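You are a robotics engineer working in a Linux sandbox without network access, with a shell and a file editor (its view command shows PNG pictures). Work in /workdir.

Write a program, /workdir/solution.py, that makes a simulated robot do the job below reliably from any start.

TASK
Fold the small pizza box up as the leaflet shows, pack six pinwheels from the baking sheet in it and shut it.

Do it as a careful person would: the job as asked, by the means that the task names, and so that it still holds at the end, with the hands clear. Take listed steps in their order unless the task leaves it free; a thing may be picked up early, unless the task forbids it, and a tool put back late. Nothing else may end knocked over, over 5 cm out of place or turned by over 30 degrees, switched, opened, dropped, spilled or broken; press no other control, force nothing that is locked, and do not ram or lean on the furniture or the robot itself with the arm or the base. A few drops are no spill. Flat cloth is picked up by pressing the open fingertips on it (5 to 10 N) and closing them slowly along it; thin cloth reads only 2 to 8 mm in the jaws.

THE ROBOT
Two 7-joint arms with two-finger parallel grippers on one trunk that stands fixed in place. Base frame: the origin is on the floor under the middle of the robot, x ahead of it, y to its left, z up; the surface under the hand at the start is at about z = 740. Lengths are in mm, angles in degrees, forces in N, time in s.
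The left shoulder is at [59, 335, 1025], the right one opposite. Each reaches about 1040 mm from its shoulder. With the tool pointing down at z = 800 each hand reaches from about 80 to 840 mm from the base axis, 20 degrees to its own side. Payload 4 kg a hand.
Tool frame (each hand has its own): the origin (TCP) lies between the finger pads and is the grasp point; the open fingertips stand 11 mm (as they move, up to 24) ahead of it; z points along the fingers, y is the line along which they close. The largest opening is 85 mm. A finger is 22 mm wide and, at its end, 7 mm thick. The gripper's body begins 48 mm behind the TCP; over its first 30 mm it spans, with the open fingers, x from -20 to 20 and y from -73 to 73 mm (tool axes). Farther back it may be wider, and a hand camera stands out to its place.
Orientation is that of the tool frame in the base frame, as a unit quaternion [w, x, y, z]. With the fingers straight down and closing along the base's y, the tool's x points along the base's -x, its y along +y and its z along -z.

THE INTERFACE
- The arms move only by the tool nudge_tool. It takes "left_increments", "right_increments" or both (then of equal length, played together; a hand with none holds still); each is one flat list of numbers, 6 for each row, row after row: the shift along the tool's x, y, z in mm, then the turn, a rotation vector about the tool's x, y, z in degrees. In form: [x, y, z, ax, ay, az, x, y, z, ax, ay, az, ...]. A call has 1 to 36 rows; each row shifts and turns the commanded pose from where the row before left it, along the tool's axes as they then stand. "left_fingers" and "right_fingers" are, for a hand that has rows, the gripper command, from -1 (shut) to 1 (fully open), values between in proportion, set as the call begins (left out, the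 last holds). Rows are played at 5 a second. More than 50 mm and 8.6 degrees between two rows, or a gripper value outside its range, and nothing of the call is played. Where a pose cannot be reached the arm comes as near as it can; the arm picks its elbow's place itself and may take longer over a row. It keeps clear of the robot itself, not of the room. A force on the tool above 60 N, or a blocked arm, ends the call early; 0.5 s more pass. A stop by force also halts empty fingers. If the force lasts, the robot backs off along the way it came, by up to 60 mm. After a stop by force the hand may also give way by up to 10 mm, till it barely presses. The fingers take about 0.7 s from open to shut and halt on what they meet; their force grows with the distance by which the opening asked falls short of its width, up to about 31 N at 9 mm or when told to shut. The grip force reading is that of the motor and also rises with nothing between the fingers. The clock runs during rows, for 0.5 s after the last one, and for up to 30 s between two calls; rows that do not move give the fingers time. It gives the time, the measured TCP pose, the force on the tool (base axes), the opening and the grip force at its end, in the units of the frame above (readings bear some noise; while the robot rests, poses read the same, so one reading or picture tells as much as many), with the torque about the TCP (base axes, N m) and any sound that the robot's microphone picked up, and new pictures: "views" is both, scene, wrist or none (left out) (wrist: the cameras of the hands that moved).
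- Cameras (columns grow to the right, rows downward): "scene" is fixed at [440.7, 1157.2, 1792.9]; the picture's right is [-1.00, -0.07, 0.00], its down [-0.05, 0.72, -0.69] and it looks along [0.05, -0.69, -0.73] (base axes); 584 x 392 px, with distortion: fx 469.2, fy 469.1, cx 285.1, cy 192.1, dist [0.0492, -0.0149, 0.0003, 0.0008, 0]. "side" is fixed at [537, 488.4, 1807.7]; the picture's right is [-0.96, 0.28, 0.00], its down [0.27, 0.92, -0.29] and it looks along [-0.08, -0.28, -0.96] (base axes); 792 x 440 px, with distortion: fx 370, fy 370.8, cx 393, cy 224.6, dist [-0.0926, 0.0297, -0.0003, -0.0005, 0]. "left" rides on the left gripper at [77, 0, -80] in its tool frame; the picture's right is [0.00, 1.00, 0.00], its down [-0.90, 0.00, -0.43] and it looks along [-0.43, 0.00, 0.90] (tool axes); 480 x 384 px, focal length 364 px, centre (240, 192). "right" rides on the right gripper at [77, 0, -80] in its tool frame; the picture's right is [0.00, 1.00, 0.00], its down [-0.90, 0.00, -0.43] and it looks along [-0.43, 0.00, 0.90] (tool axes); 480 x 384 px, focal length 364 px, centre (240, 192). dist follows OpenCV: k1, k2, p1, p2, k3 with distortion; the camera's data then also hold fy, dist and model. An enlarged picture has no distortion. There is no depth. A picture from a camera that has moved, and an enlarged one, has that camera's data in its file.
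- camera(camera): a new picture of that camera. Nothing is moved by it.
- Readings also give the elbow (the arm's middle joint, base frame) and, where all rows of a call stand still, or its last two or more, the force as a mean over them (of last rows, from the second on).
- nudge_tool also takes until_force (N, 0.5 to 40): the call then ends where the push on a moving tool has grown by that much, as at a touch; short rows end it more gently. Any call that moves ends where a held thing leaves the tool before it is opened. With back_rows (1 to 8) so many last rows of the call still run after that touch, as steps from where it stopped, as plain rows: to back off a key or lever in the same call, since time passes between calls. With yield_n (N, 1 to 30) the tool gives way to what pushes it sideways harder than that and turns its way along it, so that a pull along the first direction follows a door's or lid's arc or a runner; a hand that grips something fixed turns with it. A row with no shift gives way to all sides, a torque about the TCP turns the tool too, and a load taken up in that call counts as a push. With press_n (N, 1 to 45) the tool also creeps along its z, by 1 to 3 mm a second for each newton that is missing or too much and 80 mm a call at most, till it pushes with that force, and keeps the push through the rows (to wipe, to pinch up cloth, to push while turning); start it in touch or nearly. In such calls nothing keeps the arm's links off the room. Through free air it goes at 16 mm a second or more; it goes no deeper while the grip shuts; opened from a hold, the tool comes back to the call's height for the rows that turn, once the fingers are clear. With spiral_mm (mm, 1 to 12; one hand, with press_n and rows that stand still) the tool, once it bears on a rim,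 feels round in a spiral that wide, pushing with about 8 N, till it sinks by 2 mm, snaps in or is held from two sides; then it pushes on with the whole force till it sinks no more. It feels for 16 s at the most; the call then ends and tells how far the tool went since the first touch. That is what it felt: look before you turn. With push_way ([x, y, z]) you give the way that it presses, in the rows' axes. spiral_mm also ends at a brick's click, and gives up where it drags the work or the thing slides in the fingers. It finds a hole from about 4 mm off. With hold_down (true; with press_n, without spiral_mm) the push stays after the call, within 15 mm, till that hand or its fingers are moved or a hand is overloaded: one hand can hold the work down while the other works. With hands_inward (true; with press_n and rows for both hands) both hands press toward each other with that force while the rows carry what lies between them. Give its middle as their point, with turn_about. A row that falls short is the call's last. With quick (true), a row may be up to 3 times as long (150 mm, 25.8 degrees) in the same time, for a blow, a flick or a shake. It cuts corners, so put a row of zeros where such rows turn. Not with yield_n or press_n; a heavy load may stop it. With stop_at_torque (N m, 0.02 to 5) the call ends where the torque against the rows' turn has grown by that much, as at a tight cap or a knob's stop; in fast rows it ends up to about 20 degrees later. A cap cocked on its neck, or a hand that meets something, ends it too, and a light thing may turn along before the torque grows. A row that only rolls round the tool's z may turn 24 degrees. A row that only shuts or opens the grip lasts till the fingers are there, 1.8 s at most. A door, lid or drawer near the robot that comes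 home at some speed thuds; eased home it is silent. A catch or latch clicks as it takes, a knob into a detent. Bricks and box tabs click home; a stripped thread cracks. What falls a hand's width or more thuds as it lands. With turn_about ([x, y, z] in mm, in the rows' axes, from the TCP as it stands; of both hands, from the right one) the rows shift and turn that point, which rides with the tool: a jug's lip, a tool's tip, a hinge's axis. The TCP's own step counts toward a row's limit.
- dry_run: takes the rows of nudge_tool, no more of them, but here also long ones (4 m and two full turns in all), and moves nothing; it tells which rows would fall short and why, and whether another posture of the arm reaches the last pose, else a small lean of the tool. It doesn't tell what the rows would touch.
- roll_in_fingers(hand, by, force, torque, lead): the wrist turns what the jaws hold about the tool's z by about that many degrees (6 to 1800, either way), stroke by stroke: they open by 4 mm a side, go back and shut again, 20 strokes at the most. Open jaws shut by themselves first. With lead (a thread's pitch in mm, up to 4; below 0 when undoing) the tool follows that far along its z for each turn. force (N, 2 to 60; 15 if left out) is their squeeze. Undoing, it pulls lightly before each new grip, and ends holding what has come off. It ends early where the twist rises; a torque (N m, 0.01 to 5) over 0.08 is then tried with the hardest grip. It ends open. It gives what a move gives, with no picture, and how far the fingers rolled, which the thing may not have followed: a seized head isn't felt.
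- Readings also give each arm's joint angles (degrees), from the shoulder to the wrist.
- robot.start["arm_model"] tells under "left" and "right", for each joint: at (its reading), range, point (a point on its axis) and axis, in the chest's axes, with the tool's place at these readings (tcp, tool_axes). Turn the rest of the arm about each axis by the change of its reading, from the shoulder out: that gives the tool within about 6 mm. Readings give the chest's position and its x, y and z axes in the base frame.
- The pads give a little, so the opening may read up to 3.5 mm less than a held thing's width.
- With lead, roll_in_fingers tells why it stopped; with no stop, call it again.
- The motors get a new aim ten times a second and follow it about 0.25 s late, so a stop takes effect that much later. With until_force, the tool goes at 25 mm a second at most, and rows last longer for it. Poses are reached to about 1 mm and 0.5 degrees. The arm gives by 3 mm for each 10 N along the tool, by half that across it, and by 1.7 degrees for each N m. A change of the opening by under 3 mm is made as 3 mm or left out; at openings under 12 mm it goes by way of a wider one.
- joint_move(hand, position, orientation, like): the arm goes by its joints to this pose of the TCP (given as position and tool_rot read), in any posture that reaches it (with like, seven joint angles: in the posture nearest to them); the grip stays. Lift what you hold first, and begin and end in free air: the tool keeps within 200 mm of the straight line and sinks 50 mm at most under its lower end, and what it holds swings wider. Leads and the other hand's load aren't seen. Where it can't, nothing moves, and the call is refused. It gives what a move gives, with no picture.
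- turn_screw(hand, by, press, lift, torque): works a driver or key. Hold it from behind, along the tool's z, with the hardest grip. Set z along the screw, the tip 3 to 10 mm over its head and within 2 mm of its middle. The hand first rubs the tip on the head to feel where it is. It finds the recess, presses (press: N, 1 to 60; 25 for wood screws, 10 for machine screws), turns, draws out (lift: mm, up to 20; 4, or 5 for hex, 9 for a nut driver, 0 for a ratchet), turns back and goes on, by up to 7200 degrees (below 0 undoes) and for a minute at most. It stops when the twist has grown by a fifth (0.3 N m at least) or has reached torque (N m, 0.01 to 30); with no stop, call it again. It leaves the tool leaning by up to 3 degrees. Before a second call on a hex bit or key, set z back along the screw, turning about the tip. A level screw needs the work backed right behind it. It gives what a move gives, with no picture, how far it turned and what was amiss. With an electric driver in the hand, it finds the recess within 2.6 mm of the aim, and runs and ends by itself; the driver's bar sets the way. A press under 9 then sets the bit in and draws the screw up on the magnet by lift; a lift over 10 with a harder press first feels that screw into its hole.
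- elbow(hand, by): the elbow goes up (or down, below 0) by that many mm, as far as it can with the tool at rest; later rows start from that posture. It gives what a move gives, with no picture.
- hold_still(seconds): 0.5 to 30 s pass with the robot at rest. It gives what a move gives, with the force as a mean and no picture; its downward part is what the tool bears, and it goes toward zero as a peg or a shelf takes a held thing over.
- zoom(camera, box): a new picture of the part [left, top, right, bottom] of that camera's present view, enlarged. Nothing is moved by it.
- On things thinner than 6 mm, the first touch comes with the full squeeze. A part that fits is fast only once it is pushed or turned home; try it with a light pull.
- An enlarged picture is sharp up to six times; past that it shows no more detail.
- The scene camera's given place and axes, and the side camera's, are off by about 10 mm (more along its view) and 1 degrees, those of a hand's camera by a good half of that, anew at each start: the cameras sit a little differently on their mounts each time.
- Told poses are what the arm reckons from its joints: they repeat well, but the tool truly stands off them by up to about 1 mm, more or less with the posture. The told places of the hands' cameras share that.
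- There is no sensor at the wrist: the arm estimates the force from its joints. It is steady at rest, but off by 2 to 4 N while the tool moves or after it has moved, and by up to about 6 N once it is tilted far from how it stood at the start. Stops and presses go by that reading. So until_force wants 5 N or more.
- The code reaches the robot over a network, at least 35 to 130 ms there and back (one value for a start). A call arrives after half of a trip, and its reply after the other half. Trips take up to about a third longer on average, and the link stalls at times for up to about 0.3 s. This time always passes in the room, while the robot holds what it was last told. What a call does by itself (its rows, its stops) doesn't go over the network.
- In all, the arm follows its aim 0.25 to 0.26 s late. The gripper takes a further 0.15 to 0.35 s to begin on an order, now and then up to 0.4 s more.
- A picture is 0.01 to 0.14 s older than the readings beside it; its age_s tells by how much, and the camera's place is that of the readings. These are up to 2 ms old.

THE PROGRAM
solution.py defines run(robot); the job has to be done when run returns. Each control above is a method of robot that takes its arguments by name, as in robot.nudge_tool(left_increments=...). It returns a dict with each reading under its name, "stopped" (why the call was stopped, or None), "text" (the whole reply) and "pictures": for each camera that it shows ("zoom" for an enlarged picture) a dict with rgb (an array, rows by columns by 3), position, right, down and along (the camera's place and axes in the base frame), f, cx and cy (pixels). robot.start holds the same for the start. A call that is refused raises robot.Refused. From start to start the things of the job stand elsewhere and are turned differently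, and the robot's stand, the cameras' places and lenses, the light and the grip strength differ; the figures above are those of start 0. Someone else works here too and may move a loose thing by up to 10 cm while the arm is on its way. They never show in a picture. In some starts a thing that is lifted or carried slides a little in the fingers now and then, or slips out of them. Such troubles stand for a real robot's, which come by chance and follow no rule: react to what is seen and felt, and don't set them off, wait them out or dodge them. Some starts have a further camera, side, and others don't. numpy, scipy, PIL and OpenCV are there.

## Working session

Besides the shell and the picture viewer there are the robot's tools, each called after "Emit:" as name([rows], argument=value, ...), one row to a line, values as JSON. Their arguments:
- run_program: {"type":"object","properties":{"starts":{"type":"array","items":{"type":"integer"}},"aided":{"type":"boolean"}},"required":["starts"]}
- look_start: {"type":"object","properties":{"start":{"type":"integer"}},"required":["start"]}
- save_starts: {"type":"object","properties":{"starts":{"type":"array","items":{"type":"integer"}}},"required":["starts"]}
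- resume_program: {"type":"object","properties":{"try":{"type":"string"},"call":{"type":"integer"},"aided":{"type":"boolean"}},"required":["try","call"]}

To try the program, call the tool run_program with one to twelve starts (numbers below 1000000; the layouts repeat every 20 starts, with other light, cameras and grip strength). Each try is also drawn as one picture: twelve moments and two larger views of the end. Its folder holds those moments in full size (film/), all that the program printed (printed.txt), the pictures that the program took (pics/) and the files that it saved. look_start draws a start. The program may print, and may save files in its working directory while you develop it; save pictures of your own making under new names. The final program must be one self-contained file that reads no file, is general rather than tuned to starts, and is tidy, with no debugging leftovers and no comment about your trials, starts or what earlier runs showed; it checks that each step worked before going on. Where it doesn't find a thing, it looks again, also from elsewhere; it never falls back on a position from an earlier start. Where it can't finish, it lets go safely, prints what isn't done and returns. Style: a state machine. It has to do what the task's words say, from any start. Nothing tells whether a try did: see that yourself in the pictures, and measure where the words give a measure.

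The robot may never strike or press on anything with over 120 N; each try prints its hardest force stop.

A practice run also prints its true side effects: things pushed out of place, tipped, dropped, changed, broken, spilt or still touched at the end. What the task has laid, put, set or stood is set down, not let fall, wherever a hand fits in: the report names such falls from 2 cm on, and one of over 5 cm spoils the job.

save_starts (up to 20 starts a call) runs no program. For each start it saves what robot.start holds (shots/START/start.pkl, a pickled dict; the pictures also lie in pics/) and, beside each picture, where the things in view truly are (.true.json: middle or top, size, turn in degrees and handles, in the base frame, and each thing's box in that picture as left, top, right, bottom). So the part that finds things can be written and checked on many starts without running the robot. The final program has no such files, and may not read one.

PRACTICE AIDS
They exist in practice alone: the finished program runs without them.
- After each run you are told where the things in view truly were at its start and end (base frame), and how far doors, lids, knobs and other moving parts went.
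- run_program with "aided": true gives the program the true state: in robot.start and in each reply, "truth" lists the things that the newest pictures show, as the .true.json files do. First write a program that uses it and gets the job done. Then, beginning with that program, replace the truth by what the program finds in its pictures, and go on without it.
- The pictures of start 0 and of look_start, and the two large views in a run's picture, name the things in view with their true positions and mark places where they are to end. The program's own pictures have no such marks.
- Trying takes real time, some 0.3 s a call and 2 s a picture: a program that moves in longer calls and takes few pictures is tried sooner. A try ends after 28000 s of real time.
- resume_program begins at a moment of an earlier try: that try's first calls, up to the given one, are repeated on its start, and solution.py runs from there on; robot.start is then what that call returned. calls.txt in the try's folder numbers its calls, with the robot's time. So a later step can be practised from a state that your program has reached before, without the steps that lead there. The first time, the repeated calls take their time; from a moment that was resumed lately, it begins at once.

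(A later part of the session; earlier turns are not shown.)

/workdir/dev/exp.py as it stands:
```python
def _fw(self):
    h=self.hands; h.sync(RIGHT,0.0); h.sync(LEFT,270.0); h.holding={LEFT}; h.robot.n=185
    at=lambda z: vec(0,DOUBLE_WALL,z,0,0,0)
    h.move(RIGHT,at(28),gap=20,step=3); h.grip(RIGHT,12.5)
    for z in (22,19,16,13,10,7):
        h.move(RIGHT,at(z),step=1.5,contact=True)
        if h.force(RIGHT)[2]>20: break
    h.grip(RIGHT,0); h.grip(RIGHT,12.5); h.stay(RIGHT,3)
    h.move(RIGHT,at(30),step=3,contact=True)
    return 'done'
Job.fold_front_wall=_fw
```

```bash
cd /workdir && cat src/p3_fold.py
```

```text
# ---------------------------------------------------------------- placing the blank

def slide_blank(hands, shift):
    """Draw the blank along under the left fingertips, which lag a little."""
    spot = vec(0, 70, 3, 0, 0, 180)
    hands.move(LEFT, shifted(spot, dz=60), gap=0)
    hands.move(LEFT, shifted(spot, dz=10), step=25)
    spot[2] = hands.touch(LEFT, depth=22)
    hands.holding.add(LEFT)
    hands.move(LEFT, shifted(spot, *(1.1 * shift + 4 * unit(shift))), step=5, contact=True, press_n=12)
    hands.lift(LEFT, 130)


def turn_blank(hands, angle):
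    """Push the end of the flap sideways: the blank swings about a point near the middle of its floor."""
    su, pivot = (NEAR if angle < 0 else FAR), vec(0, -20, 0)
    lean = 22 if su == NEAR else 0

    def at(a, off, z):
        point = pivot + about_z(a) @ (vec(su * (88 + off), 367, z) - pivot)
        return vec(*point, lean * cos(a), lean * sin(a), 270 + a)

    on_card = su * min(abs(angle), 20) + 2 * su
    hands.move(LEFT, at(on_card, 0, 110), gap=0)
    hands.move(LEFT, at(on_card, 0, 14), step=25)
    z = hands.touch(LEFT, depth=20) - 2 * HALF_CARD
    hands.move(LEFT, at(on_card, 0, 20), at(0, 12, 20), at(0, 12, z), step=20)
    hands.move(LEFT, *[at(a, 0, z) for a in np.linspace(0, angle, 8)], step=8, contact=True)
    hands.move(LEFT, at(angle, 8, z + 6), at(angle, 8, 130), step=30)


# ---------------------------------------------------------------- folding strokes

def scoop(hands, hand, edge, outward, roll, push, rise, gap=60, clear=8):
    """Lift a flat edge off the table: press a pad against it and draw it up by friction.

    The other hand must hold the blank down.  Tells whether the edge came along.
    """
    edge, outward = vec(*edge), vec(*outward)
    point = pad_edge(gap, roll, outward)

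    def at(distance, z):
        return vec(*(edge + distance * outward), z, *(5 * outward), roll)

    def resistance():
        return hands.force(hand)[:2] @ outward

    def beyond():
        return (hands.measured(hand, point)[:2] - edge) @ outward

    hands.move(hand, at(clear, 110), point=point, gap=gap)
    hands.move(hand, at(clear, 7), point=point, step=20)
    table = hands.touch(hand, point)
    hands.move(hand, at(2, table - 1.5), point=point, step=2, contact=True)
    for force in (9, push):
        hands.stay(hand, 6, press_n=force, push_way=hands.way(hand, (*(-0.97 * outward), -0.25)))
    caught = beyond() > -12 and resistance() > push - 6
    if caught:
        hands.move(hand, shifted(hands.pose(hand, point), dz=rise + 3), point=point, step=1.2, contact=True,
                   press_n=push, push_way=hands.way(hand, (*-outward, 0)))
    back = max(8 - beyond(), 0) * outward + 0.35 * resistance() * outward
    hands.move(hand, shifted(hands.pose(hand, point), *back, 0 if caught else 10), point=point, step=8, contact=True)
    hands.sync(hand)
    return caught


def overfold(hands, hand, hinge, outward, length, roll, angle, lean, dwell, first=12):
    """Slip a fingertip under a raised edge and fold its panel to `angle`, so that the crease takes a set."""
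    hinge, outward, lean, gap = vec(*hinge), vec(*outward), vec(*lean), 60
    point = pad_edge(gap, roll, outward)

    def at(distance, z, leaning=0.0):
        return vec(*(hinge + distance * outward), z, *(5 * outward + leaning * lean), roll)

    def bearing(a):
        leaning = np.clip((a - 70) / 50, 0, 1)
        if a < 80:
            return at(length * cos(a) + HALF_CARD * sin(a) - 5 * (80 - a) / 70,
                      max(2, HALF_CARD + length * sin(a) - 12), leaning)
        return at((length - 12) * cos(a) + HALF_CARD * sin(a),
                  (length - 12) * sin(a) + HALF_CARD * (1 - cos(a)), leaning)

    if hands.pose(hand)[2] > 100:
        hands.move(hand, at(length + 8, 110), point=point, gap=gap)
    hands.move(hand, at(length + 8, 15), point=point, step=20, gap=gap)
    hands.move(hand, at(length + 8, 2), *map(bearing, [*range(first, angle, 7), angle]),
               point=point, step=8, contact=True)
    hands.wait(dwell)
    hands.move(hand, *map(bearing, range(angle - 12, int(0.55 * angle) - 12, -12)), point=point, step=12)
    clear = shifted(hands.pose(hand, point), *(4 * outward))
    hands.move(hand, clear, shifted(clear, dz=70), point=point)


def fold_ear(hands, hand, su, sv, attitude, side_angle, angle, dwell):
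    """Circle the hinge of a standing side's ear with the shut fingers."""
    hinge = vec(su * (SIDE_HINGE + 28 * cos(side_angle) / sin(side_angle)), sv * EAR_HINGE)

    def at(a, off=0, z=16):
        along, outward = vec(-su * sin(a), sv * cos(a)), vec(su * cos(a), sv * sin(a))
        wide, thick = abs(outward @ about_z(attitude[2])[:2, :2])
        half = max(11 * wide + 6.5 * thick, 6.5 * wide + 13 * thick)
        return vec(*(hinge + 40 * along + (HALF_CARD + half + off) * outward), z, *attitude)

    hands.move(hand, at(0, 8, 110), gap=0)
    hands.move(hand, at(0, 8), step=25)
    hands.move(hand, *map(at, [*range(0, angle, 10), angle]), step=9)
    hands.wait(dwell)
    hands.move(hand, *map(at, range(angle - 15, 70, -15)), at(75, 3), at(75, 3, 100), step=16)


def straighten_side(hands, su):
    """Push a side past upright again: folding its ear draws it outward."""
    def at(distance, z):
        return vec(su * (SIDE_HINGE + distance), -70, z, 0, -5, -90)

    hands.move(RIGHT, at(28, 100), at(28, 38), at(12, 38), step=10)
    hands.wait(1)
    hands.move(RIGHT, at(28, 38), at(28, 100), step=15)


def front_finger(gap):
    return pad_edge(gap, 0, vec(0, -1))


def at_front(v, z, lean):
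    return vec(0, v, z, 0, lean, 0)


def raise_front_wall(hands):
    """Slip one finger under the front wall and stand it up; the other finger ends over the inner wall."""
    point, poses = front_finger(76), []
    for a in range(10, 90, 6):
        lean = min(45, 10 + 0.7 * max(0, a - 20))
        corner = vec(0, FRONT_HINGE, HALF_CARD) + 50 * heading(180 - a) + HALF_CARD * heading(270 - a)
        _, v, z = corner - 13 * heading(180 - max(a, 90 - lean)) + 4 * max(0, 1 - a / 60) * V
        poses.append(at_front(v, max(3, z), -lean))
    hands.move(RIGHT, at_front(-162, 110, -10), point=point, gap=76)
    hands.move(RIGHT, at_front(-162, 20, -10), point=point, step=15)
    hands.move(RIGHT, at_front(-160, 3, -10), *poses, at_front(-103, 37, -45), point=point, step=8)


def roll_inner_wall(hands):
    """With one finger before the front wall, lay the other's tip on the inner wall and roll it in over the ears."""
    hands.move(RIGHT, at_front(-104, 39, -66), point=front_finger(76), turn=4)
    for gap in (66, 56, 46, 36):
        hands.move(RIGHT, *[at_front(-104.5, 39, -66)] * 3, point=front_finger(gap), gap=gap)
    hands.move(RIGHT, *[at_front(-104, z, lean) for z, lean in ((37, -45), (35, -29), (31, -21), (27, -11), (25, 0))],
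               point=front_finger(36), step=3, turn=3)
    hands.grip(RIGHT, 27, 3)
    hands.move(RIGHT, at_front(-103.5, 23, 0), at_front(-109, 23, 12), point=front_finger(27), turn=2)
    hands.grip(RIGHT, 0)
    for lean in (12, 8, 4, 0, -4):
        hands.move(RIGHT, at_front(-103.5 - 0.46 * max(lean, 0), 23, lean), point=front_finger(hands.gap(RIGHT)),
                   turn=1.5, contact=True)
        if lean < 12 and hands.gap(RIGHT) < 11:
            hands.release(RIGHT, 22)
            return
    raise Trouble("the inner wall did not go down")


def at_double_wall(z):
    return vec(0, DOUBLE_WALL, z, 0, 0, 0)


def align_tabs(hands):
    """Pinch the foot of the double wall, which brings the tabs over their slots.  Tells whether it is double."""
    hands.move(RIGHT, at_double_wall(min(75, hands.pose(RIGHT)[2])), gap=22)
    hands.move(RIGHT, at_double_wall(8), step=8)
    hands.grip(RIGHT, 0, 5)
    double = 7.5 < hands.gap(RIGHT) < 12
    hands.release(RIGHT, 22)
    hands.move(RIGHT, at_double_wall(75), step=15)
    return double


def press_tabs(hands, force):
    """Press on the top of the double wall, so that the tabs go into their slots."""
    hands.grip(RIGHT, 0)
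    hands.move(RIGHT, shifted(at_double_wall(59), dv=1), step=8)
    hands.holding.add(RIGHT)
    hands.stay(RIGHT, 12, press_n=force)
    hands.lift(RIGHT, 75)


PINCH_Z = 23.0


def pinch_front(hands, hand, roll):
    """Take the locked front wall between the pads."""
    pose = vec(0, DOUBLE_WALL, PINCH_Z, 0, 0, roll)
    hands.move(hand, shifted(pose, dz=75), gap=36)
    hands.move(hand, pose, step=15)
    hands.grip(hand, 0, 5)
    if not 6 < hands.gap(hand) < 13:
        raise Trouble("the front wall is not between the fingers")


def tip_tray(hands, slide):
    """Holding the front wall, stand the tray on its back edge: this folds the back wall, with the lid lying flat."""
    most = 88

    def at(tilt, moved):
        hinge = vec(0, BACK_HINGE - moved, HALF_CARD - 0.08 * min(tilt, 10))
        point = hinge - (BACK_HINGE - DOUBLE_WALL) * heading(-tilt) + (PINCH_Z - HALF_CARD) * heading(90 - tilt)
        return vec(*point, 0, tilt, 180)

    hands.move(LEFT, *[at(tilt, slide * tilt / most) for tilt in range(2, most + 1, 2)], step=10)
    hands.wait(4)
    hands.move(LEFT, *[at(tilt, slide) for tilt in range(most - 4, -1, -4)], step=16)


def lid_axes(wall, lid=0.0):
    """The lid's hinge, the way along the lid and the way out of its inner face."""
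    return vec(0, BACK_HINGE, HALF_CARD) + WALL_HEIGHT * heading(wall), heading(wall + lid), heading(wall + lid + 90)


def twist_in_fork(hands, at, angle, dwell):
    """Turn the nearly shut fingers, a panel between them, along at(a), and let it spring back."""
    hands.grip(LEFT, 6, 5)
    hands.move(LEFT, *[at(a, a / angle) for a in range(12, angle + 1, 6)], turn=6)
    hands.wait(dwell)
    rest = int(0.55 * angle)
    hands.move(LEFT, *[at(a, (a - rest) / (angle - rest)) for a in range(angle - 8, rest, -8)])
    hands.release(LEFT, 22)
    return rest


def fold_wing(hands, su, slope):
    """Fold a wing of the open lid, which rests at this slope."""
    roll = 180 if su == FAR else 0

    def at(a, lifted, along=150, out=27):
        hinge, length, face = lid_axes(slope + 11 * min(1, 3 * lifted))
        wing, tilt = su * cos(a) * U + sin(a) * face, 0.375 * a
        point = hinge + su * WING_HINGE * U + along * length + out * wing
        return pose_along(point, -cos(tilt) * length - sin(tilt) * wing, wing, roll - su * a)

    start = at(0, 0, 250)
    hands.move(LEFT, vec(*start[:2], 300, 0, 30, roll), start, gap=70)
    hands.move(LEFT, at(0, 0, 155), step=20)
    end = at(twist_in_fork(hands, at, 126, 5), 0, 210, 67)
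    hands.move(LEFT, end, vec(*end[:2], 300, 0, 30, end[5]))


def fold_flap(hands, slope):
    """Fold the flap of the open lid, which rests at this slope."""
    def at(a, lowered, out=11):
        hinge, length, face = lid_axes(slope - 5 * min(1, 1.3 * lowered))
        flap = cos(a) * length + sin(a) * face
        return pose_along(hinge + LID_LENGTH * length + out * flap, -flap, U, 180)

    start = at(10, 0, 80)
    hands.move(LEFT, vec(*start[:2], 300, 0, 30, 180), start, gap=70)
    hands.move(LEFT, at(10, 0, 16), step=20)
    hands.move(LEFT, at(twist_in_fork(hands, at, 120, 5), 0, 110))


# ---------------------------------------------------------------- packing

SPOTS = [(u, v) for v in (38, -30) for u in (55, 0, -55)]
GRASP_Z, HOVER_Z, OVER_WALL_Z = 32.0, 85.0, 92.0          # heights of the TCP


def free_roll(middle, others):
    """The roll at which the fingers fit best between other pinwheels and the box's walls."""
    def room(roll):
        fingers = [middle[:2] + (about_z(roll) @ vec(x, y, 0))[:2] for x in (-11, 11) for y in (-38, 38)]
        return min(8, *[np.linalg.norm(f - other[:2]) - PINWHEEL_RADIUS for f in fingers for other in others],
                   *[abs(abs(f).max() - 98) - 12 for f in fingers])

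    return max((0, -30, -60, -90, -120, -150), key=room)


def apart(a, b):
    return math.hypot(a[0] - b[0], a[1] - b[1])


def grip_gently(hands):
    """Close on soft food, a hair more each time, till the fingers just bear on it."""
    gap = 44.2
    while gap > 37:
        hands.grip(RIGHT, gap, 3)
        squeeze = hands.squeeze(RIGHT)
        if squeeze > 0.7:
            hands.stay(RIGHT, 1)
            squeeze = (squeeze + hands.squeeze(RIGHT)) / 2
        if squeeze >= 1.2:
            return
        hands.grip(RIGHT, gap + 5, 1)
        gap -= 0.3 if squeeze > 0.6 else 0.55


def shows_held(view, hands):
    """Whether the right camera's picture shows a pinwheel between the fingers."""
    position, rotation = hands.tool(RIGHT)
    top = position + patch(vec(-2, 0, GRASP_Z - SHEET_FLOOR - PINWHEEL_HEIGHT), 4, 2.0) @ rotation.T
    return dough_at(view, top).mean() > 0.5


# ---------------------------------------------------------------- shutting

def astride_corner(su, raised, lean, along, out=0.0, behind=0.0, gap=60):
    """One finger behind the lid, which is raised by this angle, and the other outside its wing."""
    hinge, length, face = lid_axes(min(raised, 90), max(raised - 90, 0))
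    attitude = vec(*lean, 235 if su == FAR else -55)
    rotation = orientation(attitude)
    sy = np.sign(su * rotation[0, 1])
    inner, outer = ([rotation @ vec(x, side * gap / 2, tip_depth(gap)) for x in (-11, 11)] for side in (-sy, sy))
    inner, outer = max(inner, key=lambda p: p @ face), min(outer, key=lambda p: su * p[0])
    point = hinge + along * length - (HALF_CARD + behind) * face - inner
    depth = (point + outer - hinge) @ face + behind
    point[0] = su * (WING_HINGE + HALF_CARD - depth * sin(7) + out) - outer[0]
    return vec(*point, *attitude)


def astride_flap(lid, flap, out=0.0, above=0.0, gap=36):
    """One finger on the lid and the other in front of its flap."""
    hinge, length, face = lid_axes(90, lid)
    attitude = vec(0, -15, 0)
    inner, outer = (orientation(attitude) @ vec(0, side * gap / 2, tip_depth(gap)) for side in (1, -1))
    front = sin(flap) * length - cos(flap) * face
    v, z = np.linalg.solve([face[1:], front[1:]], [(hinge - inner) @ face - HALF_CARD - above,
                                                   (hinge + LID_LENGTH * length - outer) @ front + HALF_CARD + out])
    return vec(0, v, z, *attitude)


def on_lid(lid, u, along, attitude):
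    """The shut fingers resting on the lid."""
    hinge, length, face = lid_axes(90, lid)
    rotation = orientation(attitude)
    corner = max(rotation @ vec(x, y, 0) @ face for x in (-11, 11) for y in (-6.5, 6.5))
    return vec(*(hinge + u * U + along * length - (HALF_CARD + corner) * face - rotation @ TIP), *attitude)


def raise_lid(hands, slope):
    """Reach under the open lid with the left hand and stand it up."""
    start = astride_corner(FAR, slope, (0, 55), 250, 30, 32)
    hands.move(LEFT, vec(100, 330, 300, 0, 20, 200), vec(*start[:2], 260, *start[3:]), start, point=TCP, gap=60)
    hands.move(LEFT, astride_corner(FAR, slope, (0, 55), 158, 30, 32), point=TCP, step=20)
    hands.move(LEFT, *[astride_corner(FAR, a, (8 * (a - 30) / 70, min(55, 81.6 - 0.72 * a)), 158, 22)
                       for a in np.linspace(slope + 1, 94, 17)], point=TCP, step=15)


def guide_wings(hands):
    """With a hand on each corner of the standing lid, press the wings in and lead them inside the sides."""
    def both(raised, out=0.0):
        k = np.clip((raised - 102) / 40, 0, 1)
        return (astride_corner(FAR, raised, (8, 8 - 8 * k), 158 - 30 * k, out),
                astride_corner(NEAR, raised, (-8, -14 - 10 * k), 158 - 30 * k, out))

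    hands.move(RIGHT, vec(-150, 60, 330, -8, -14, -55), astride_corner(NEAR, 94, (-8, -14), 250, 25, 12),
               point=TCP, gap=60)
    hands.move(RIGHT, astride_corner(NEAR, 94, (-8, -14), 158, 25, 12), point=TCP, step=20)
    hands.move_both(both(94, 22), both(94), step=5)
    hands.move_both(*map(both, range(96, 151, 3)), both(150, 12))


def keep_lid_down(hands):
    """Change the left hand's grip for one fingertip on the lid, then take the right hand off."""
    pose = on_lid(66, 40, 75, (8, 12, 270))
    hands.move(LEFT, shifted(hands.pose(LEFT), 5, 20, 60))
    hands.move(LEFT, shifted(pose, 0, 15, 50), shifted(pose, 0, 5, 10), point=TCP, gap=0)
    hands.move(LEFT, pose, point=TCP, step=3)
    hands.move(RIGHT, shifted(hands.pose(RIGHT), -5, 10, 70))


def take_flap(hands):
    """Set the right hand astride the lid's front edge, and the left behind the box so that it cannot slide."""
    start = astride_flap(62, 104, 12, 8)
    hands.move(RIGHT, shifted(start, 0, -10, 30), start, point=TCP, step=15, gap=36)
    hands.move(RIGHT, astride_flap(66, 104, 10), astride_flap(70, 104, 8), point=TCP, step=5)
    hands.move(LEFT, shifted(hands.pose(LEFT), 0, 20, 40), vec(0, 130, 100, 0, 0, 270))
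    hands.move(LEFT, vec(0, 130, 30, 0, 0, 270), vec(0, 115, 30, 0, 0, 270),
               point=vec(0, 0, tip_depth(70)), step=20, gap=70)


def tuck_flap(hands):
    """Bend the flap in and lower the lid, so that the flap goes down behind the front wall."""
    hands.move(RIGHT, astride_flap(70, 106, -6), point=TCP, step=3)
    for lid in (74, 78, 80, 82):
        hands.move(RIGHT, astride_flap(lid, 139 - lid / 2, -6), point=TCP, step=3)
        if hands.force(RIGHT)[2] > 14:
            raise Trouble("the flap stands on the front wall")
    hands.move(RIGHT, astride_flap(83, 95, 2), point=TCP, step=3)
    hands.move(RIGHT, astride_flap(83, 95, 2, 25), point=TCP, step=6)


def press_lid(hands):
    hands.move(RIGHT, vec(0, -60, 110, 0, 0, 0), gap=0)
    for lid in (80, 86, 88, 90, 91, 92):
        hands.move(RIGHT, on_lid(lid, 0, 165, (0, 0, 0)), point=TCP, step=4)
        if hands.force(RIGHT)[2] > 12:
            break
    hands.wait(8)
    hands.lift(RIGHT, 130)
```

```bash
cd /workdir && cat src/p4_job.py; cat dev/wrap.py dev/build.py dev/brief.sh
```

```text
# ---------------------------------------------------------------- the job

SIDES = (FAR, NEAR)
LID_PANELS = ["back wall", "lid", "flap", wing_name(NEAR), wing_name(FAR)]
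FRONT_PANELS = ["front wall", "wall top", "inner wall"]
OVERVIEW = vec(10, 60, 300, 0, 0, 180)
OVER_LID = vec(0, 260, 370, 0, -10, 270)
FROM_NEAR, FROM_FRONT = vec(-110, -20, 220, -15, 0, 0), vec(0, -150, 190, 0, -20, -270)
BEHIND_TRAY = vec(0, 170, 290, 0, 5, 270)
LOCKED = {"front wall": 89.5, "wall top": 85.0, "inner wall": 94.0,
          **{side_name(su): 88.8 for su in SIDES}, **{ear_name(su, -1): 89.6 for su in SIDES}}
HALF_SHUT = {"back wall": 89.5, "lid": 64.0, **{wing_name(su): 90.0 for su in SIDES},
             **{ear_name(su, 1): 90.0 for su in SIDES}}
SHUT = {**HALF_SHUT, "lid": 90.0, "flap": 92.0}


class Job:
    """A state machine.  Each state does a step, checks it and names the next state.

    A state that raises Trouble is entered again after the hands have let go;
    it measures what is done already and does only the rest.
    """

    TRIES = 4

    def __init__(self, robot):
        self.hands = Hands(robot)
        self.errors, self.tints = {LEFT: np.zeros(7), RIGHT: np.zeros(7)}, {}
        self.box = Box(Frame(430, 200))
        self.room, self.table_edge, self.sheet, self.filled = None, 0.0, None, []

    def run(self, state="find_blank"):
        entries, troubled = Counter(), False
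        while state != "done" and entries[state] < self.TRIES:
            entries[state] += 1
            try:
                if troubled and state != "find_blank":
                    self.find_box_again()
                state, troubled = getattr(self, state)(), False
            except Trouble as trouble:
                print(f"{state}: {trouble}")
                troubled = True
                self.let_go()
        if state == "done":
            print("The box is folded, packed with six pinwheels and shut.")
        else:
            self.let_go()
            print(f"Not done: {state.replace('_', ' ')} and the steps after it.")

    def let_go(self):
        """Open both hands a little and take them up, as far as that goes."""
        for hand in (LEFT, RIGHT):
            try:
                if hand not in self.hands.holding:
                    self.hands.release(hand, min(WIDE, self.hands.gap(hand) + 20))
                self.hands.lift(hand, 280)
            except Trouble as trouble:
                print(f"letting go: {trouble}")

    def park(self, hand):
        """Take a hand out of the other's way."""
        self.hands.lift(hand, 130)
        roll = self.hands.pose(hand)[5]
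        self.hands.move(hand, vec(0, 300, 330, 5, 10, roll) if hand == LEFT else vec(-20, -330, 260, 0, -10, roll))

    # looking

    def believe(self, box):
        self.box, self.hands.frame = box, box.frame

    def picture(self, hand):
        self.hands.stay(hand, 1)
        shot = self.hands.call("camera", camera=hand)["pictures"][hand]
        return View(shot, self.errors[hand], self.hands.balls(), self.tints.get(hand))

    def picture_from(self, hand, pose):
        self.hands.lift(hand, 130)
        self.hands.move(hand, pose, gap=WIDE)
        return self.picture(hand)

    def sight(self, views, unsure):
        """Fit the box to the pictures; `unsure` gives, for some lists of panels, the first one's likely angles."""
        best = None
        for lost in (False, True):
            box = search(views[-1], self.box, 135, 36) if lost else self.box
            loose = {name: 2.0 for name, angle in box.angles.items() if angle and angle != LOCKED.get(name)}
            box = fit(views, box, loose, reaches=(12, 8, 5)).box
            for names, (low, high) in unsure:
                box = box.having({names[0]: scan_angle(views, box, names, np.arange(low, high + 1, 2.0))})
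                loose[names[0]] = 5.0
            seen = fit(views, box, loose, reaches=(8, 5, 3, 3, 2))
            if best is None or seen.share > best.share:
                best = seen
            if best.good and best.share > 0.75:
                break
        return best

    def look(self, hand, pose, *unsure):
        """Find the box again, and the angles of the panels in `unsure`; looks from elsewhere if need be."""
        views = []
        for du, dv, dz in ((0, 0, 0), (-40, -30, 30), (30, 20, 50)):
            views.append(self.picture_from(hand, shifted(pose, du, dv, dz)))
            seen = self.sight(views[-2:], unsure)
            if seen.good and all(max(seen.panel_shares.get(name, 0) for name in names) > 0.4 for names, _ in unsure):
                self.believe(seen.box)
                return views[-1]
        raise Trouble("the box could not be made out")

    def find_box_again(self):
        self.park(RIGHT)
        self.look(LEFT, OVERVIEW)

    def calibrate(self, hand, poses):
        """Picture the flat blank from several sides, and fit its place together with the camera's errors."""
        views = [self.picture_from(hand, pose) for pose in poses]
        self.errors[hand][:] = 0
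        seen = fit(views, self.box, cameras=[self.errors[hand]], reaches=(20, 14, 10, 8, 5, 3, 3, 2))
        if min(fit([view], seen.box, reaches=(2,)).share for view in views) < 0.7:
            self.errors[hand][:] = 0
            raise Trouble(f"the {hand} camera's pictures of the blank disagree")
        self.tints[hand] = np.median([view.tint for view in views], axis=0)
        self.believe(seen.box)
        return views

    # states

    def find_blank(self):
        self.hands.frame = Frame()
        self.hands.go_home(RIGHT)
        self.hands.go_home(LEFT)
        for x, y in ((430, 270), (430, 80), (430, 460), (560, 270), (330, 270)):
            view = self.picture_from(LEFT, vec(x, y, 420, 12, 0, 0))
            seen = fit([view], search(view, Box(Frame(x, y - 70)), 220, 60), reaches=(14, 10, 8, 6))
            if seen.share > 0.45 and seen.spread < 1:
                break
        else:
            raise Trouble("no blank in sight")
        self.believe(seen.box)
        views = [view, *self.calibrate(LEFT, [vec(0, -80, 300, 5, 0, 30), vec(30, 230, 270, 0, 0, 180),
                                              vec(30, 40, 350, 0, 0, 270), vec(20, -60, 230, 0, 0, 180)])]
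        self.room, self.table_edge = room_on_table(views, self.box)
        return "place_blank"

    def place_blank(self):
        """Bring the blank to where both arms reach all of it."""
        goal = best_place(self.room)
        for _ in range(8):
            self.look(LEFT, OVERVIEW)
            now = self.box.frame
            if place_cost(self.room, now) < place_cost(self.room, goal) + 1.5:
                return "calibrate_right"
            turn = goal.yaw - now.yaw
            then = turning_place(self.room, now, goal) if abs(turn) > 3 else replace(goal, yaw=now.yaw)
            if abs(turn) > 3 and now.offset(then) < 20:
                turn_blank(self.hands, turn)
                then = replace(now, yaw=goal.yaw)
            else:
                slide_blank(self.hands, now.local((then.x, then.y, 0))[:2])
            self.believe(Box(then))
        raise Trouble("the blank does not go where it is pushed")

    def calibrate_right(self):
        self.park(LEFT)
        self.calibrate(RIGHT, [vec(-10, -90, 270, 0, -15, -20), vec(-10, -60, 220, 0, -20, -110),
                               vec(20, -100, 250, 0, -12, -190)])
        return "fold_sides"

    def hold_floor(self, hand):
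        if hand not in self.hands.holding:
            self.park(LEFT if hand == RIGHT else RIGHT)
            self.hands.lift(hand, 130)
            pose = vec(30, 20, 3, 10, 30, 270) if hand == LEFT else vec(-40, -40, 3, -10, -30, -20)
            self.hands.hold_down(hand, pose, 40)

    def fold_sides(self):
        for su in SIDES:
            hand, holder, roll = (LEFT, RIGHT, 270) if su == FAR else (RIGHT, LEFT, -90)
            name, outward, v = side_name(su), (su, 0), -10 if su == FAR else 0
            over = vec(0, 60, 260, 0, 5, roll) if su == FAR else vec(0, -70, 260, 0, -15, roll)
            unsure = [name, ear_name(su, -1), ear_name(su, 1)], (0, 100)
            self.hold_floor(holder)
            for _ in range(6):
                self.look(hand, over, unsure)
                if self.box.angle(name) > 80:
                    break
                if self.box.angle(name) < 6:
                    scoop(self.hands, hand, (su * (SIDE_HINGE + SIDE_HEIGHT), v), outward, roll, 16, 28)
                    self.box = self.box.having({name: 10})
                else:
                    overfold(self.hands, hand, (su * SIDE_HINGE, v), outward, SIDE_HEIGHT, roll, 152,
                             (8 * su, 15 * su), 10)
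                    self.box = self.box.having({name: 84, ear_name(su, -1): -4, ear_name(su, 1): -4})
            else:
                raise Trouble(f"the {name} does not stand")
        return "fold_front_ears"

    def fold_front_ears(self):
        over = vec(-20, -110, 250, 0, -12, -90)
        self.hold_floor(LEFT)
        for su in (NEAR, FAR):
            name = ear_name(su, -1)
            for angle in (138, 144, 150, None):
                self.look(RIGHT, over, ([name], (-6, 110)))
                if self.box.angle(name) > 72:
                    break
                if angle is None:
                    raise Trouble(f"the {name} does not stay in")
                fold_ear(self.hands, RIGHT, su, -1, (0, -5, -90), self.box.angle(side_name(su)), angle, 7)
                straighten_side(self.hands, su)
                self.box = self.box.having({name: 80})
        return "lift_front_wall"

    def lift_front_wall(self):
        """Crease the wall's top while it lies on the table, then get the wall itself off the table."""
        hands, over = self.hands, vec(0, -150, 230, 0, -10, 0)
        self.hold_floor(LEFT)
        for _ in range(8):
            self.look(RIGHT, over, (FRONT_PANELS[1:], (0, 80)), (FRONT_PANELS, (0, 70)))
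            wall, top = self.box.angle("front wall"), self.box.angle("wall top")
            if wall > 8:
                return "roll_front_wall"
            if top < 4:
                scoop(hands, RIGHT, (12, INNER_EDGE), (0, -1), 0, 15, 36)
                self.box = self.box.having({"wall top": 9})
            elif top < 45:
                overfold(hands, RIGHT, (12, TOP_HINGE), (0, -1), TOP_HINGE - INNER_EDGE, 0, 116, (0, -8), 7, first=8)
                self.box = self.box.having({"wall top": 57, "inner wall": 3})
            else:
                scoop(hands, RIGHT, (12, -152.5), (0, -1), 0, 15, 32, gap=76, clear=34)
                self.box = self.box.having({"front wall": 18})
        raise Trouble("the front wall does not come off the table")

    def roll_front_wall(self):
        self.hold_floor(LEFT)
        self.hands.clicks = 0
        raise_front_wall(self.hands)
        roll_inner_wall(self.hands)
        self.box = self.box.having(LOCKED)
        return "lock_front_wall"

    def lock_front_wall(self):
        self.hold_floor(LEFT)
        for force in (20, 28, 36):
            if self.hands.clicks < 2:
                if not align_tabs(self.hands):
                    return "roll_front_wall"
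                press_tabs(self.hands, force)
        if not self.hands.clicks:
            raise Trouble("the tabs did not click home")
        return "fold_back_ears"

    def fold_back_ears(self):
        over = vec(10, 120, 250, 5, 5, 270)
        self.hands.lift(RIGHT, 130)
        self.look(LEFT, over)
        pinch_front(self.hands, RIGHT, 0)
        for su in SIDES:
            name = ear_name(su, 1)
            for angle in (150, 154, 158, None):
                self.look(LEFT, over, ([name], (-6, 110)))
                if self.box.angle(name) > 80:
                    break
                if angle is None:
                    raise Trouble(f"the {name} does not stay in")
                fold_ear(self.hands, LEFT, su, 1, (10 if su == NEAR else 0, 8, 270), 88.8, angle, 5)
                self.box = self.box.having({name: 87})
        self.hands.release(RIGHT, 36)
        return "fold_back_wall"

    def fold_back_wall(self):
        hands = self.hands
        self.park(RIGHT)
        self.look(LEFT, vec(10, 0, 260, 0, 0, 180), (LID_PANELS, (0, 60)))
        slide = float(np.clip(self.box.frame.y - 125, 20, 95))
        pinch_front(hands, LEFT, 180)
        tip_tray(hands, slide)
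        hands.release(LEFT, 36)
        x, y, _ = self.box.frame.world(-slide * V)
        self.believe(Box(replace(self.box.frame, x=x, y=y), {**self.box.angles, "back wall": 29}))
        hands.lift(LEFT, 300)
        self.look(LEFT, OVER_LID, (LID_PANELS, (0, 60)))
        if self.box.angle("back wall") < 15:
            raise Trouble("the back wall lies flat again")
        return "fold_lid_edges"

    def fold_lid_edges(self):
        self.hands.move(RIGHT, vec(0, DOUBLE_WALL, 150, 0, 0, 0))
        pinch_front(self.hands, RIGHT, 0)
        for name, su in ((wing_name(FAR), FAR), (wing_name(NEAR), NEAR), ("flap", 0)):
            for tried in range(3):
                self.look(LEFT, OVER_LID, ([name], (-6, 100)))
                if self.box.angle(name) > 55:
                    break
                if tried == 2:
                    raise Trouble(f"the {name} does not stay folded")
                slope = self.box.angle("back wall") + self.box.angle("lid")
                if su:
                    fold_wing(self.hands, su, slope)
                else:
                    fold_flap(self.hands, slope)
                self.box = self.box.having({name: 68})
        self.hands.release(RIGHT, 36)
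        self.hands.lift(RIGHT, 130)
        return "pack"

    def pinwheels(self, view):
        return [self.box.frame.local(middle) for middle in find_pinwheels(view, self.table_edge)]

    def loose_pinwheels(self):
        """Seek pinwheels outside the box: first where the last ones were, then all around."""
        places = [(460, -220), (620, -220), (460, -400), (620, -400), (360, -60), (600, -30), (340, 140)]
        for x, y in [self.sheet, *places] if self.sheet else places:
            u, v, _ = self.box.frame.local((x, y, 0))
            seen = self.pinwheels(self.picture_from(RIGHT, vec(u - 60, v, 270, 0, -10 * (y > -100), 0)))
            loose = [middle for middle in seen if abs(middle[:2]).max() > 100]
            if loose:
                self.sheet = tuple(self.box.frame.world(np.mean(loose, axis=0))[:2])
                return loose
        raise Trouble("no more pinwheels in sight")

    def holds_food(self):
        return shows_held(self.picture(RIGHT), self.hands)

    def open_low(self, pose):
        """Open the fingers just over pinwheel height: they seem empty, but nothing must fall if they are not."""
        self.hands.move(RIGHT, shifted(pose, dz=17), point=TCP, step=15)
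        self.hands.release(RIGHT, 53)

    def pick(self, middle, others):
        """Take the pinwheel that was seen at `middle`; tells whether it is in the fingers."""
        hands, roll = self.hands, free_roll(middle, others)
        for _ in range(3):
            hands.move(RIGHT, vec(*middle[:2], HOVER_Z + 25 * (middle[1] > -170), 0, 0, roll), point=TCP, gap=62)
            aimed, seen = middle, self.pinwheels(self.picture(RIGHT))
            middle = min(seen, key=lambda each: apart(each, aimed), default=None)
            if middle is None or apart(middle, aimed) > 30:
                return False
            if apart(middle, aimed) < 10:
                break
        grasp = vec(*middle[:2], GRASP_Z, 0, 0, roll)
        hands.move(RIGHT, shifted(grasp, dz=30), grasp, point=TCP, step=15)
        grip_gently(hands)
        hands.move(RIGHT, shifted(grasp, dz=32), point=TCP, step=10)
        if self.holds_food():
            return True
        self.open_low(grasp)
        return False

    def put(self, spot):
        """Carry the pinwheel over the front wall and set it down on its spot."""
        hands = self.hands
        pose = hands.pose(RIGHT, TCP)
        low = vec(spot[0], -150, pose[2], 0, 0, pose[5]) if pose[1] < -150 else pose
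        down = vec(*spot, GRASP_Z - SHEET_FLOOR + BOX_FLOOR - 0.3, 0, 0, 0)
        over = vec(*spot, OVER_WALL_Z, 0, 0, 0)
        hands.move(RIGHT, low, vec(*low[:2], OVER_WALL_Z, *low[3:]), over, point=TCP, step=20)
        with suppress(Trouble):
            self.look(LEFT, BEHIND_TRAY)
        hands.move(RIGHT, over, shifted(down, dz=32), point=TCP, step=15)
        if self.holds_food():
            hands.move(RIGHT, shifted(down, dz=8), down, point=TCP, step=6)
            hands.release(RIGHT, 53)
            self.filled.append(spot)
        else:
            self.open_low(down)

    def pack(self):
        """Set the pinwheels down one by one.  One that has fallen into the box is taken up and set down anew."""
        for _ in range(12):
            self.hands.lift(RIGHT, 130)
            self.hands.move(RIGHT, vec(0, -220, 200, 0, 0, 0))
            view = self.look(LEFT, BEHIND_TRAY)
            covered = [spot for spot in SPOTS
                       if dough_at(view, patch(self.box.frame.world((*spot, PINWHEEL_Z)), 10, 2.0)).mean() > 0.3]
            self.filled = [spot for spot in self.filled if spot in covered]
            if len(self.filled) == len(SPOTS):
                return "shut_wings"
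            astray = [middle for middle in self.pinwheels(view) if abs(middle[:2]).max() < 100
                      and all(apart(middle, spot) > 15 for spot in self.filled)]
            *others, middle = sorted(astray or self.loose_pinwheels(), key=lambda each: each[1])
            spot = min((spot for spot in SPOTS if spot not in self.filled),
                       key=lambda spot: (spot in covered and apart(spot, middle) > 40,
                                         apart(spot, middle) * len(astray)))
            if self.pick(middle, others + self.filled):
                self.put(spot)
        raise Trouble("not all six pinwheels are in the box")

    def shut_wings(self):
        hands = self.hands
        hands.move(RIGHT, vec(-150, -80, 280, -8, -14, -55), point=TCP, gap=60)
        self.look(LEFT, OVER_LID, (LID_PANELS, (0, 60)))
        raise_lid(hands, self.box.angle("back wall") + self.box.angle("lid"))
        guide_wings(hands)
        keep_lid_down(hands)
        self.box = self.box.having(HALF_SHUT)
        self.look(RIGHT, FROM_FRONT, (LID_PANELS[1:], (40, 80)), *[([wing_name(su)], (60, 100)) for su in SIDES])
        if min(self.box.angle(wing_name(su)) for su in SIDES) < 83:
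            raise Trouble("a wing is outside the box")
        return "shut_flap"

    def shut_flap(self):
        hands = self.hands
        hands.move(RIGHT, vec(0, -110, 190, 0, -15, 0))
        take_flap(hands)
        tuck_flap(hands)
        press_lid(hands)
        hands.move(LEFT, vec(0, 140, 40, 0, 0, 270), vec(0, 160, 200, 0, 0, 270))
        return "check"

    def check(self):
        """With the hands off, see that the lid stays down."""
        self.park(LEFT)
        self.hands.wait(5)
        views = [self.picture_from(RIGHT, pose) for pose in (FROM_NEAR, FROM_FRONT)]
        seen = self.sight_shut(views)
        self.park(RIGHT)
        if seen.share < 0.5 or seen.box.angle("lid") < 87:
            raise Trouble("the lid is ajar")
        return "done"

    def sight_shut(self, views):
        box = fit(views, self.box.having(SHUT), reaches=(12, 8, 5)).box
        box = box.having({"lid": scan_angle(views, box, LID_PANELS[1:], np.arange(40, 93, 2.0))})
        return fit(views, box, {"lid": 3.0}, reaches=(5, 3, 2))


def run(robot):
    Job(robot).run()


# ======================= DEV WRAPPER =======================
import builtins, json as _json, pickle as _pickle, time as _time, traceback as _tb
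_LOG=open('log.txt','w')
def print(*a): builtins.print(*a,file=_LOG); _LOG.flush()
_SH={'left side':'near side','right side':'far side','left front ear':'near front ear','right front ear':'far front ear','left back ear':'near back ear','right back ear':'far back ear','left lid wing':'near wing','right lid wing':'far wing','lid flap':'flap'}
def _ab(n): return ''.join(w[0] for w in n.split()).upper() if ' ' in n else n[:3].upper()
class Spy:
    def __init__(s,r): s._r=r; s.start=r.start; s.n=BASE; s.Refused=r.Refused; s.T={}; s.P=[]; s.trace=open('trace.txt','w'); s.t=0
    def __getattr__(s,k):
        f=getattr(s._r,k)
        def g(**kw):
            if PEEK and k=='nudge_tool' and s.peek: kw['views']='scene'
            x=f(**kw); s.n+=1; s.t=x.get('time_s',s.t)
            t=x.get('truth')
            if t is not None:
                t=t['things'] if isinstance(t,dict) else t
                s.T={_SH.get(n,n):y for y in t for n in[y['name'].replace('small pizza box ','')]}; s.P=[y for y in t if y['name']=='pinwheel']
            if x.get('heard'): print('  heard',s.n,x['heard'])
            if x.get('stopped') and 'as much as' not in x['stopped']: print('  stop',s.n,x['stopped'][:110])
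            hs=[h for h in(LEFT,RIGHT) if h+'_increments' in kw or kw.get('hand')==h]
            line='%d %s t%.0f '%(s.n,k[:5],s.t)
            for h in hs:
                H=JOB.hands; old=H.reply; H.reply={**old,**x}
                line+='%s tip %.1f %.1f %.1f'%(h[0],*H.measured(h))+' F %.0f %.0f %.0f'%tuple(H.force(h))+' g%.1f f%.0f e%.0f '%(H.gap(h),x[h+'_finger_force'],np.linalg.norm(H.aim[h][0]-H.tool(h)[0]))+'j%s '%','.join('%.0f'%q for q in H.reply[h+'_joint angles']); H.reply=old
            tx=[l for l in x['text'].split('\n') if not l.startswith(('left_','right_','chest','time_s','left joints','right joints','stops so')) and 'as much as was asked' not in l] if k!='camera' else ''
            builtins.print(line,s.tr() if t is not None else '',str(tx)[:200] if tx else '',file=s.trace); s.trace.flush()
            return x
        return g
    peek=False
    def tr(s):
        b=s.T.get('small pizza box')
        return ('box %d,%d,%d y%d t%d '%(*b['centre'],b['yaw'],b['tilt']) if b else '')+' '.join('%s=%.0f'%(_ab(n),y['now']) for n,y in s.T.items() if 'now' in y and abs(y['now'])>1.6)
_VIEWS=[]
def _dump():
    with open('views.pkl','wb') as f: _pickle.dump(_VIEWS,f)
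_pic=Job.picture
def _picture(self,hand):
    v=_pic(self,hand); S=self.hands.robot
    v.id=len(_VIEWS); _VIEWS.append(dict(n=S.n,hand=hand,shot={**self.hands.reply['pictures'][hand],'rgb':cv2.imencode('.png',self.hands.reply['pictures'][hand]['rgb'])[1]},balls=self.hands.balls(),error=self.errors[hand].copy(),tint=self.tints.get(hand),box=(vars(self.box.frame).copy(),dict(self.box.angles)),T=S.T,P=S.P)); return v
Job.picture=_picture
def _cmp(self,box,names):
    S=self.hands.robot; b=S.T.get('small pizza box'); f=box.frame
    t='%.1f %.1f %.1f'%(f.x,f.y,f.yaw)+(' d(%.0f %.0f %.0f)'%(f.x-b['centre'][0],f.y-b['centre'][1],f.yaw-b['yaw']) if b else '')
    for n in BLANK:
        tr=S.T.get(n,{}).get('now')
        if n in names or (tr is not None and abs(tr-box.angle(n))>4): t+=' %s=%.0f/%s'%(_ab(n),box.angle(n),'?' if tr is None else '%.0f'%tr)
    return t
_sight=Job.sight
def _s(self,views,unsure,**k):
    r=_sight(self,views,unsure,**k); _VIEWS[views[-1].id]['unsure']=unsure
    print(' v%d c%d %s %.2f %.2f'%(views[-1].id,self.hands.robot.n,_VIEWS[views[-1].id]['hand'][0],r.share,r.spread),_cmp(self,r.box,[n[0] for n,_ in unsure])); return r
Job.sight=_s
_cal=Job.calibrate
def _c(self,hand,poses):
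    r=_cal(self,hand,poses); print(' cal',hand,self.errors[hand].round(2),_cmp(self,self.box,[])); return r
Job.calibrate=_c
_fp=find_pinwheels
def find_pinwheels(view,e):
    r=_fp(view,e); P=JOB.hands.robot.P
    builtins.print(' pw%d/%.0f'%(len(r),max([0]+[min(np.linalg.norm(m[:2]-p['centre'][:2]) for p in P) for m in r]) if P else -1),end='',file=_LOG); return r
_sq=Hands.squeeze
def _h(self,hand):
    if _sq(self,hand)>2.6: builtins.print(' f%.1f'%_sq(self,hand),end='',file=_LOG)
    return _sq(self,hand)
Hands.squeeze=_h
_sh=shows_held
def shows_held(view,hands):
    r=_sh(view,hands); builtins.print(' H' if r else ' -h',end='',file=_LOG); return r
_ss=Job.sight_shut
def _s2(self,views):
    r=_ss(self,views); print(' v%d shut %.2f'%(views[-1].id,r.share),_cmp(self,r.box,['lid'])); return r
Job.sight_shut=_s2
def _state(name):
    f=getattr(Job,name)
    def g(self):
        S=self.hands.robot; print('==',name,'call',S.n,'t%.0f real%.0f'%(S.t,_time.time()-_T0)); _dump()
        st={k:v for k,v in vars(self).items() if k not in('hands','box')}
        with open('state_%d.pkl'%S.n,'wb') as o: _pickle.dump(dict(state=name,job=st,box=(vars(self.box.frame),self.box.angles),aim=self.hands.aim,holding=self.hands.holding),o)
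        if name==STOP: return 'done'
        S.peek=name in PEEK
        return f(self)
    setattr(Job,name,g)
for _n in('find_blank','place_blank','calibrate_right','fold_sides','fold_front_ears','lift_front_wall','roll_front_wall','lock_front_wall','fold_back_ears','fold_back_wall','fold_lid_edges','pack','shut_wings','shut_flap','check'):
    if hasattr(Job,_n): _state(_n)
_T0=_time.time()
def run(robot):
    global JOB
    Job.TRIES=TRIES or Job.TRIES
    JOB=Job(Spy(robot)); st='find_blank'
    if RESUME:
        import base64,zlib
        JOB.hands.robot.n,d=min(((b,_pickle.loads(zlib.decompress(base64.b64decode(x)))) for b,x in RESUME),key=lambda e:sum(np.linalg.norm(e[1]['aim'][h][0]-robot.start[h+'_position']) for h in(LEFT,RIGHT))); st=d['state']; vars(JOB).update({k:v for k,v in d['job'].items() if k in vars(JOB)}); JOB.believe(Box(Frame(**d['box'][0]),d['box'][1])); JOB.hands.aim=d['aim']; JOB.hands.holding=d['holding']
    try: JOB.run(st)
    except Exception: print(_tb.format_exc()[-700:])
    finally: _dump(); print('end call',JOB.hands.robot.n,'t%.0f real%.0f'%(JOB.hands.robot.t,_time.time()-_T0))
#!/usr/bin/env python3
# build.py [final] [stop=STATE] [peek=a,b] [resume=RUN:CALL]
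import sys,glob,base64,zlib
a=dict((x.split('=')+[''])[:2] for x in sys.argv[1:])
s=''.join(open(f).read() for f in sorted(glob.glob('/workdir/src/p*.py'),key=lambda f:f.replace('_',' ')))
if 'final' not in a:
    if 'exp' in a: s+='\n'+open('/workdir/dev/exp.py').read()
    R,base=None,0
    if 'resume' in a:
        R=[]
        for x in a['resume'].split(','):
            r,st,b=x.split(':'); R.append((int(b),base64.b64encode(zlib.compress(open(f'/workdir/runs/{int(r):03d}_start{st}/state_{b}.pkl','rb').read())).decode()))
    s+='\nTRIES=%s'%a.get('tries',0)+'\nSTOP=%r; PEEK=%r; BASE=%s; RESUME=%r\n'%(a.get('stop'),[x for x in a.get('peek','').split(',') if x],base,R)+open('/workdir/dev/wrap.py').read()
open('/workdir/solution.py','w').write(s); compile(s,'s','exec')
#!/bin/bash
# brief.sh [n runs] [tail lines]: states and troubles of the newest runs
for d in $(ls -d /workdir/runs/* | tail -${1:-1}); do echo "## $d"; grep -o "== [a-z_]* call [0-9]*" $d/log.txt | awk '{printf "%s:%s ",substr($2,1,2) substr($2,6,2) substr($2,length($2)-1),$4}'; echo; grep -n -E "^[a-z_ ]*: |Trace|Error|Not done" $d/log.txt | cut -c1-150; tail -${2:-3} $d/log.txt | cut -c1-150; done
```

```bash
cd /workdir && python3 dev/build.py tries=2
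```

```text
(no output)
```

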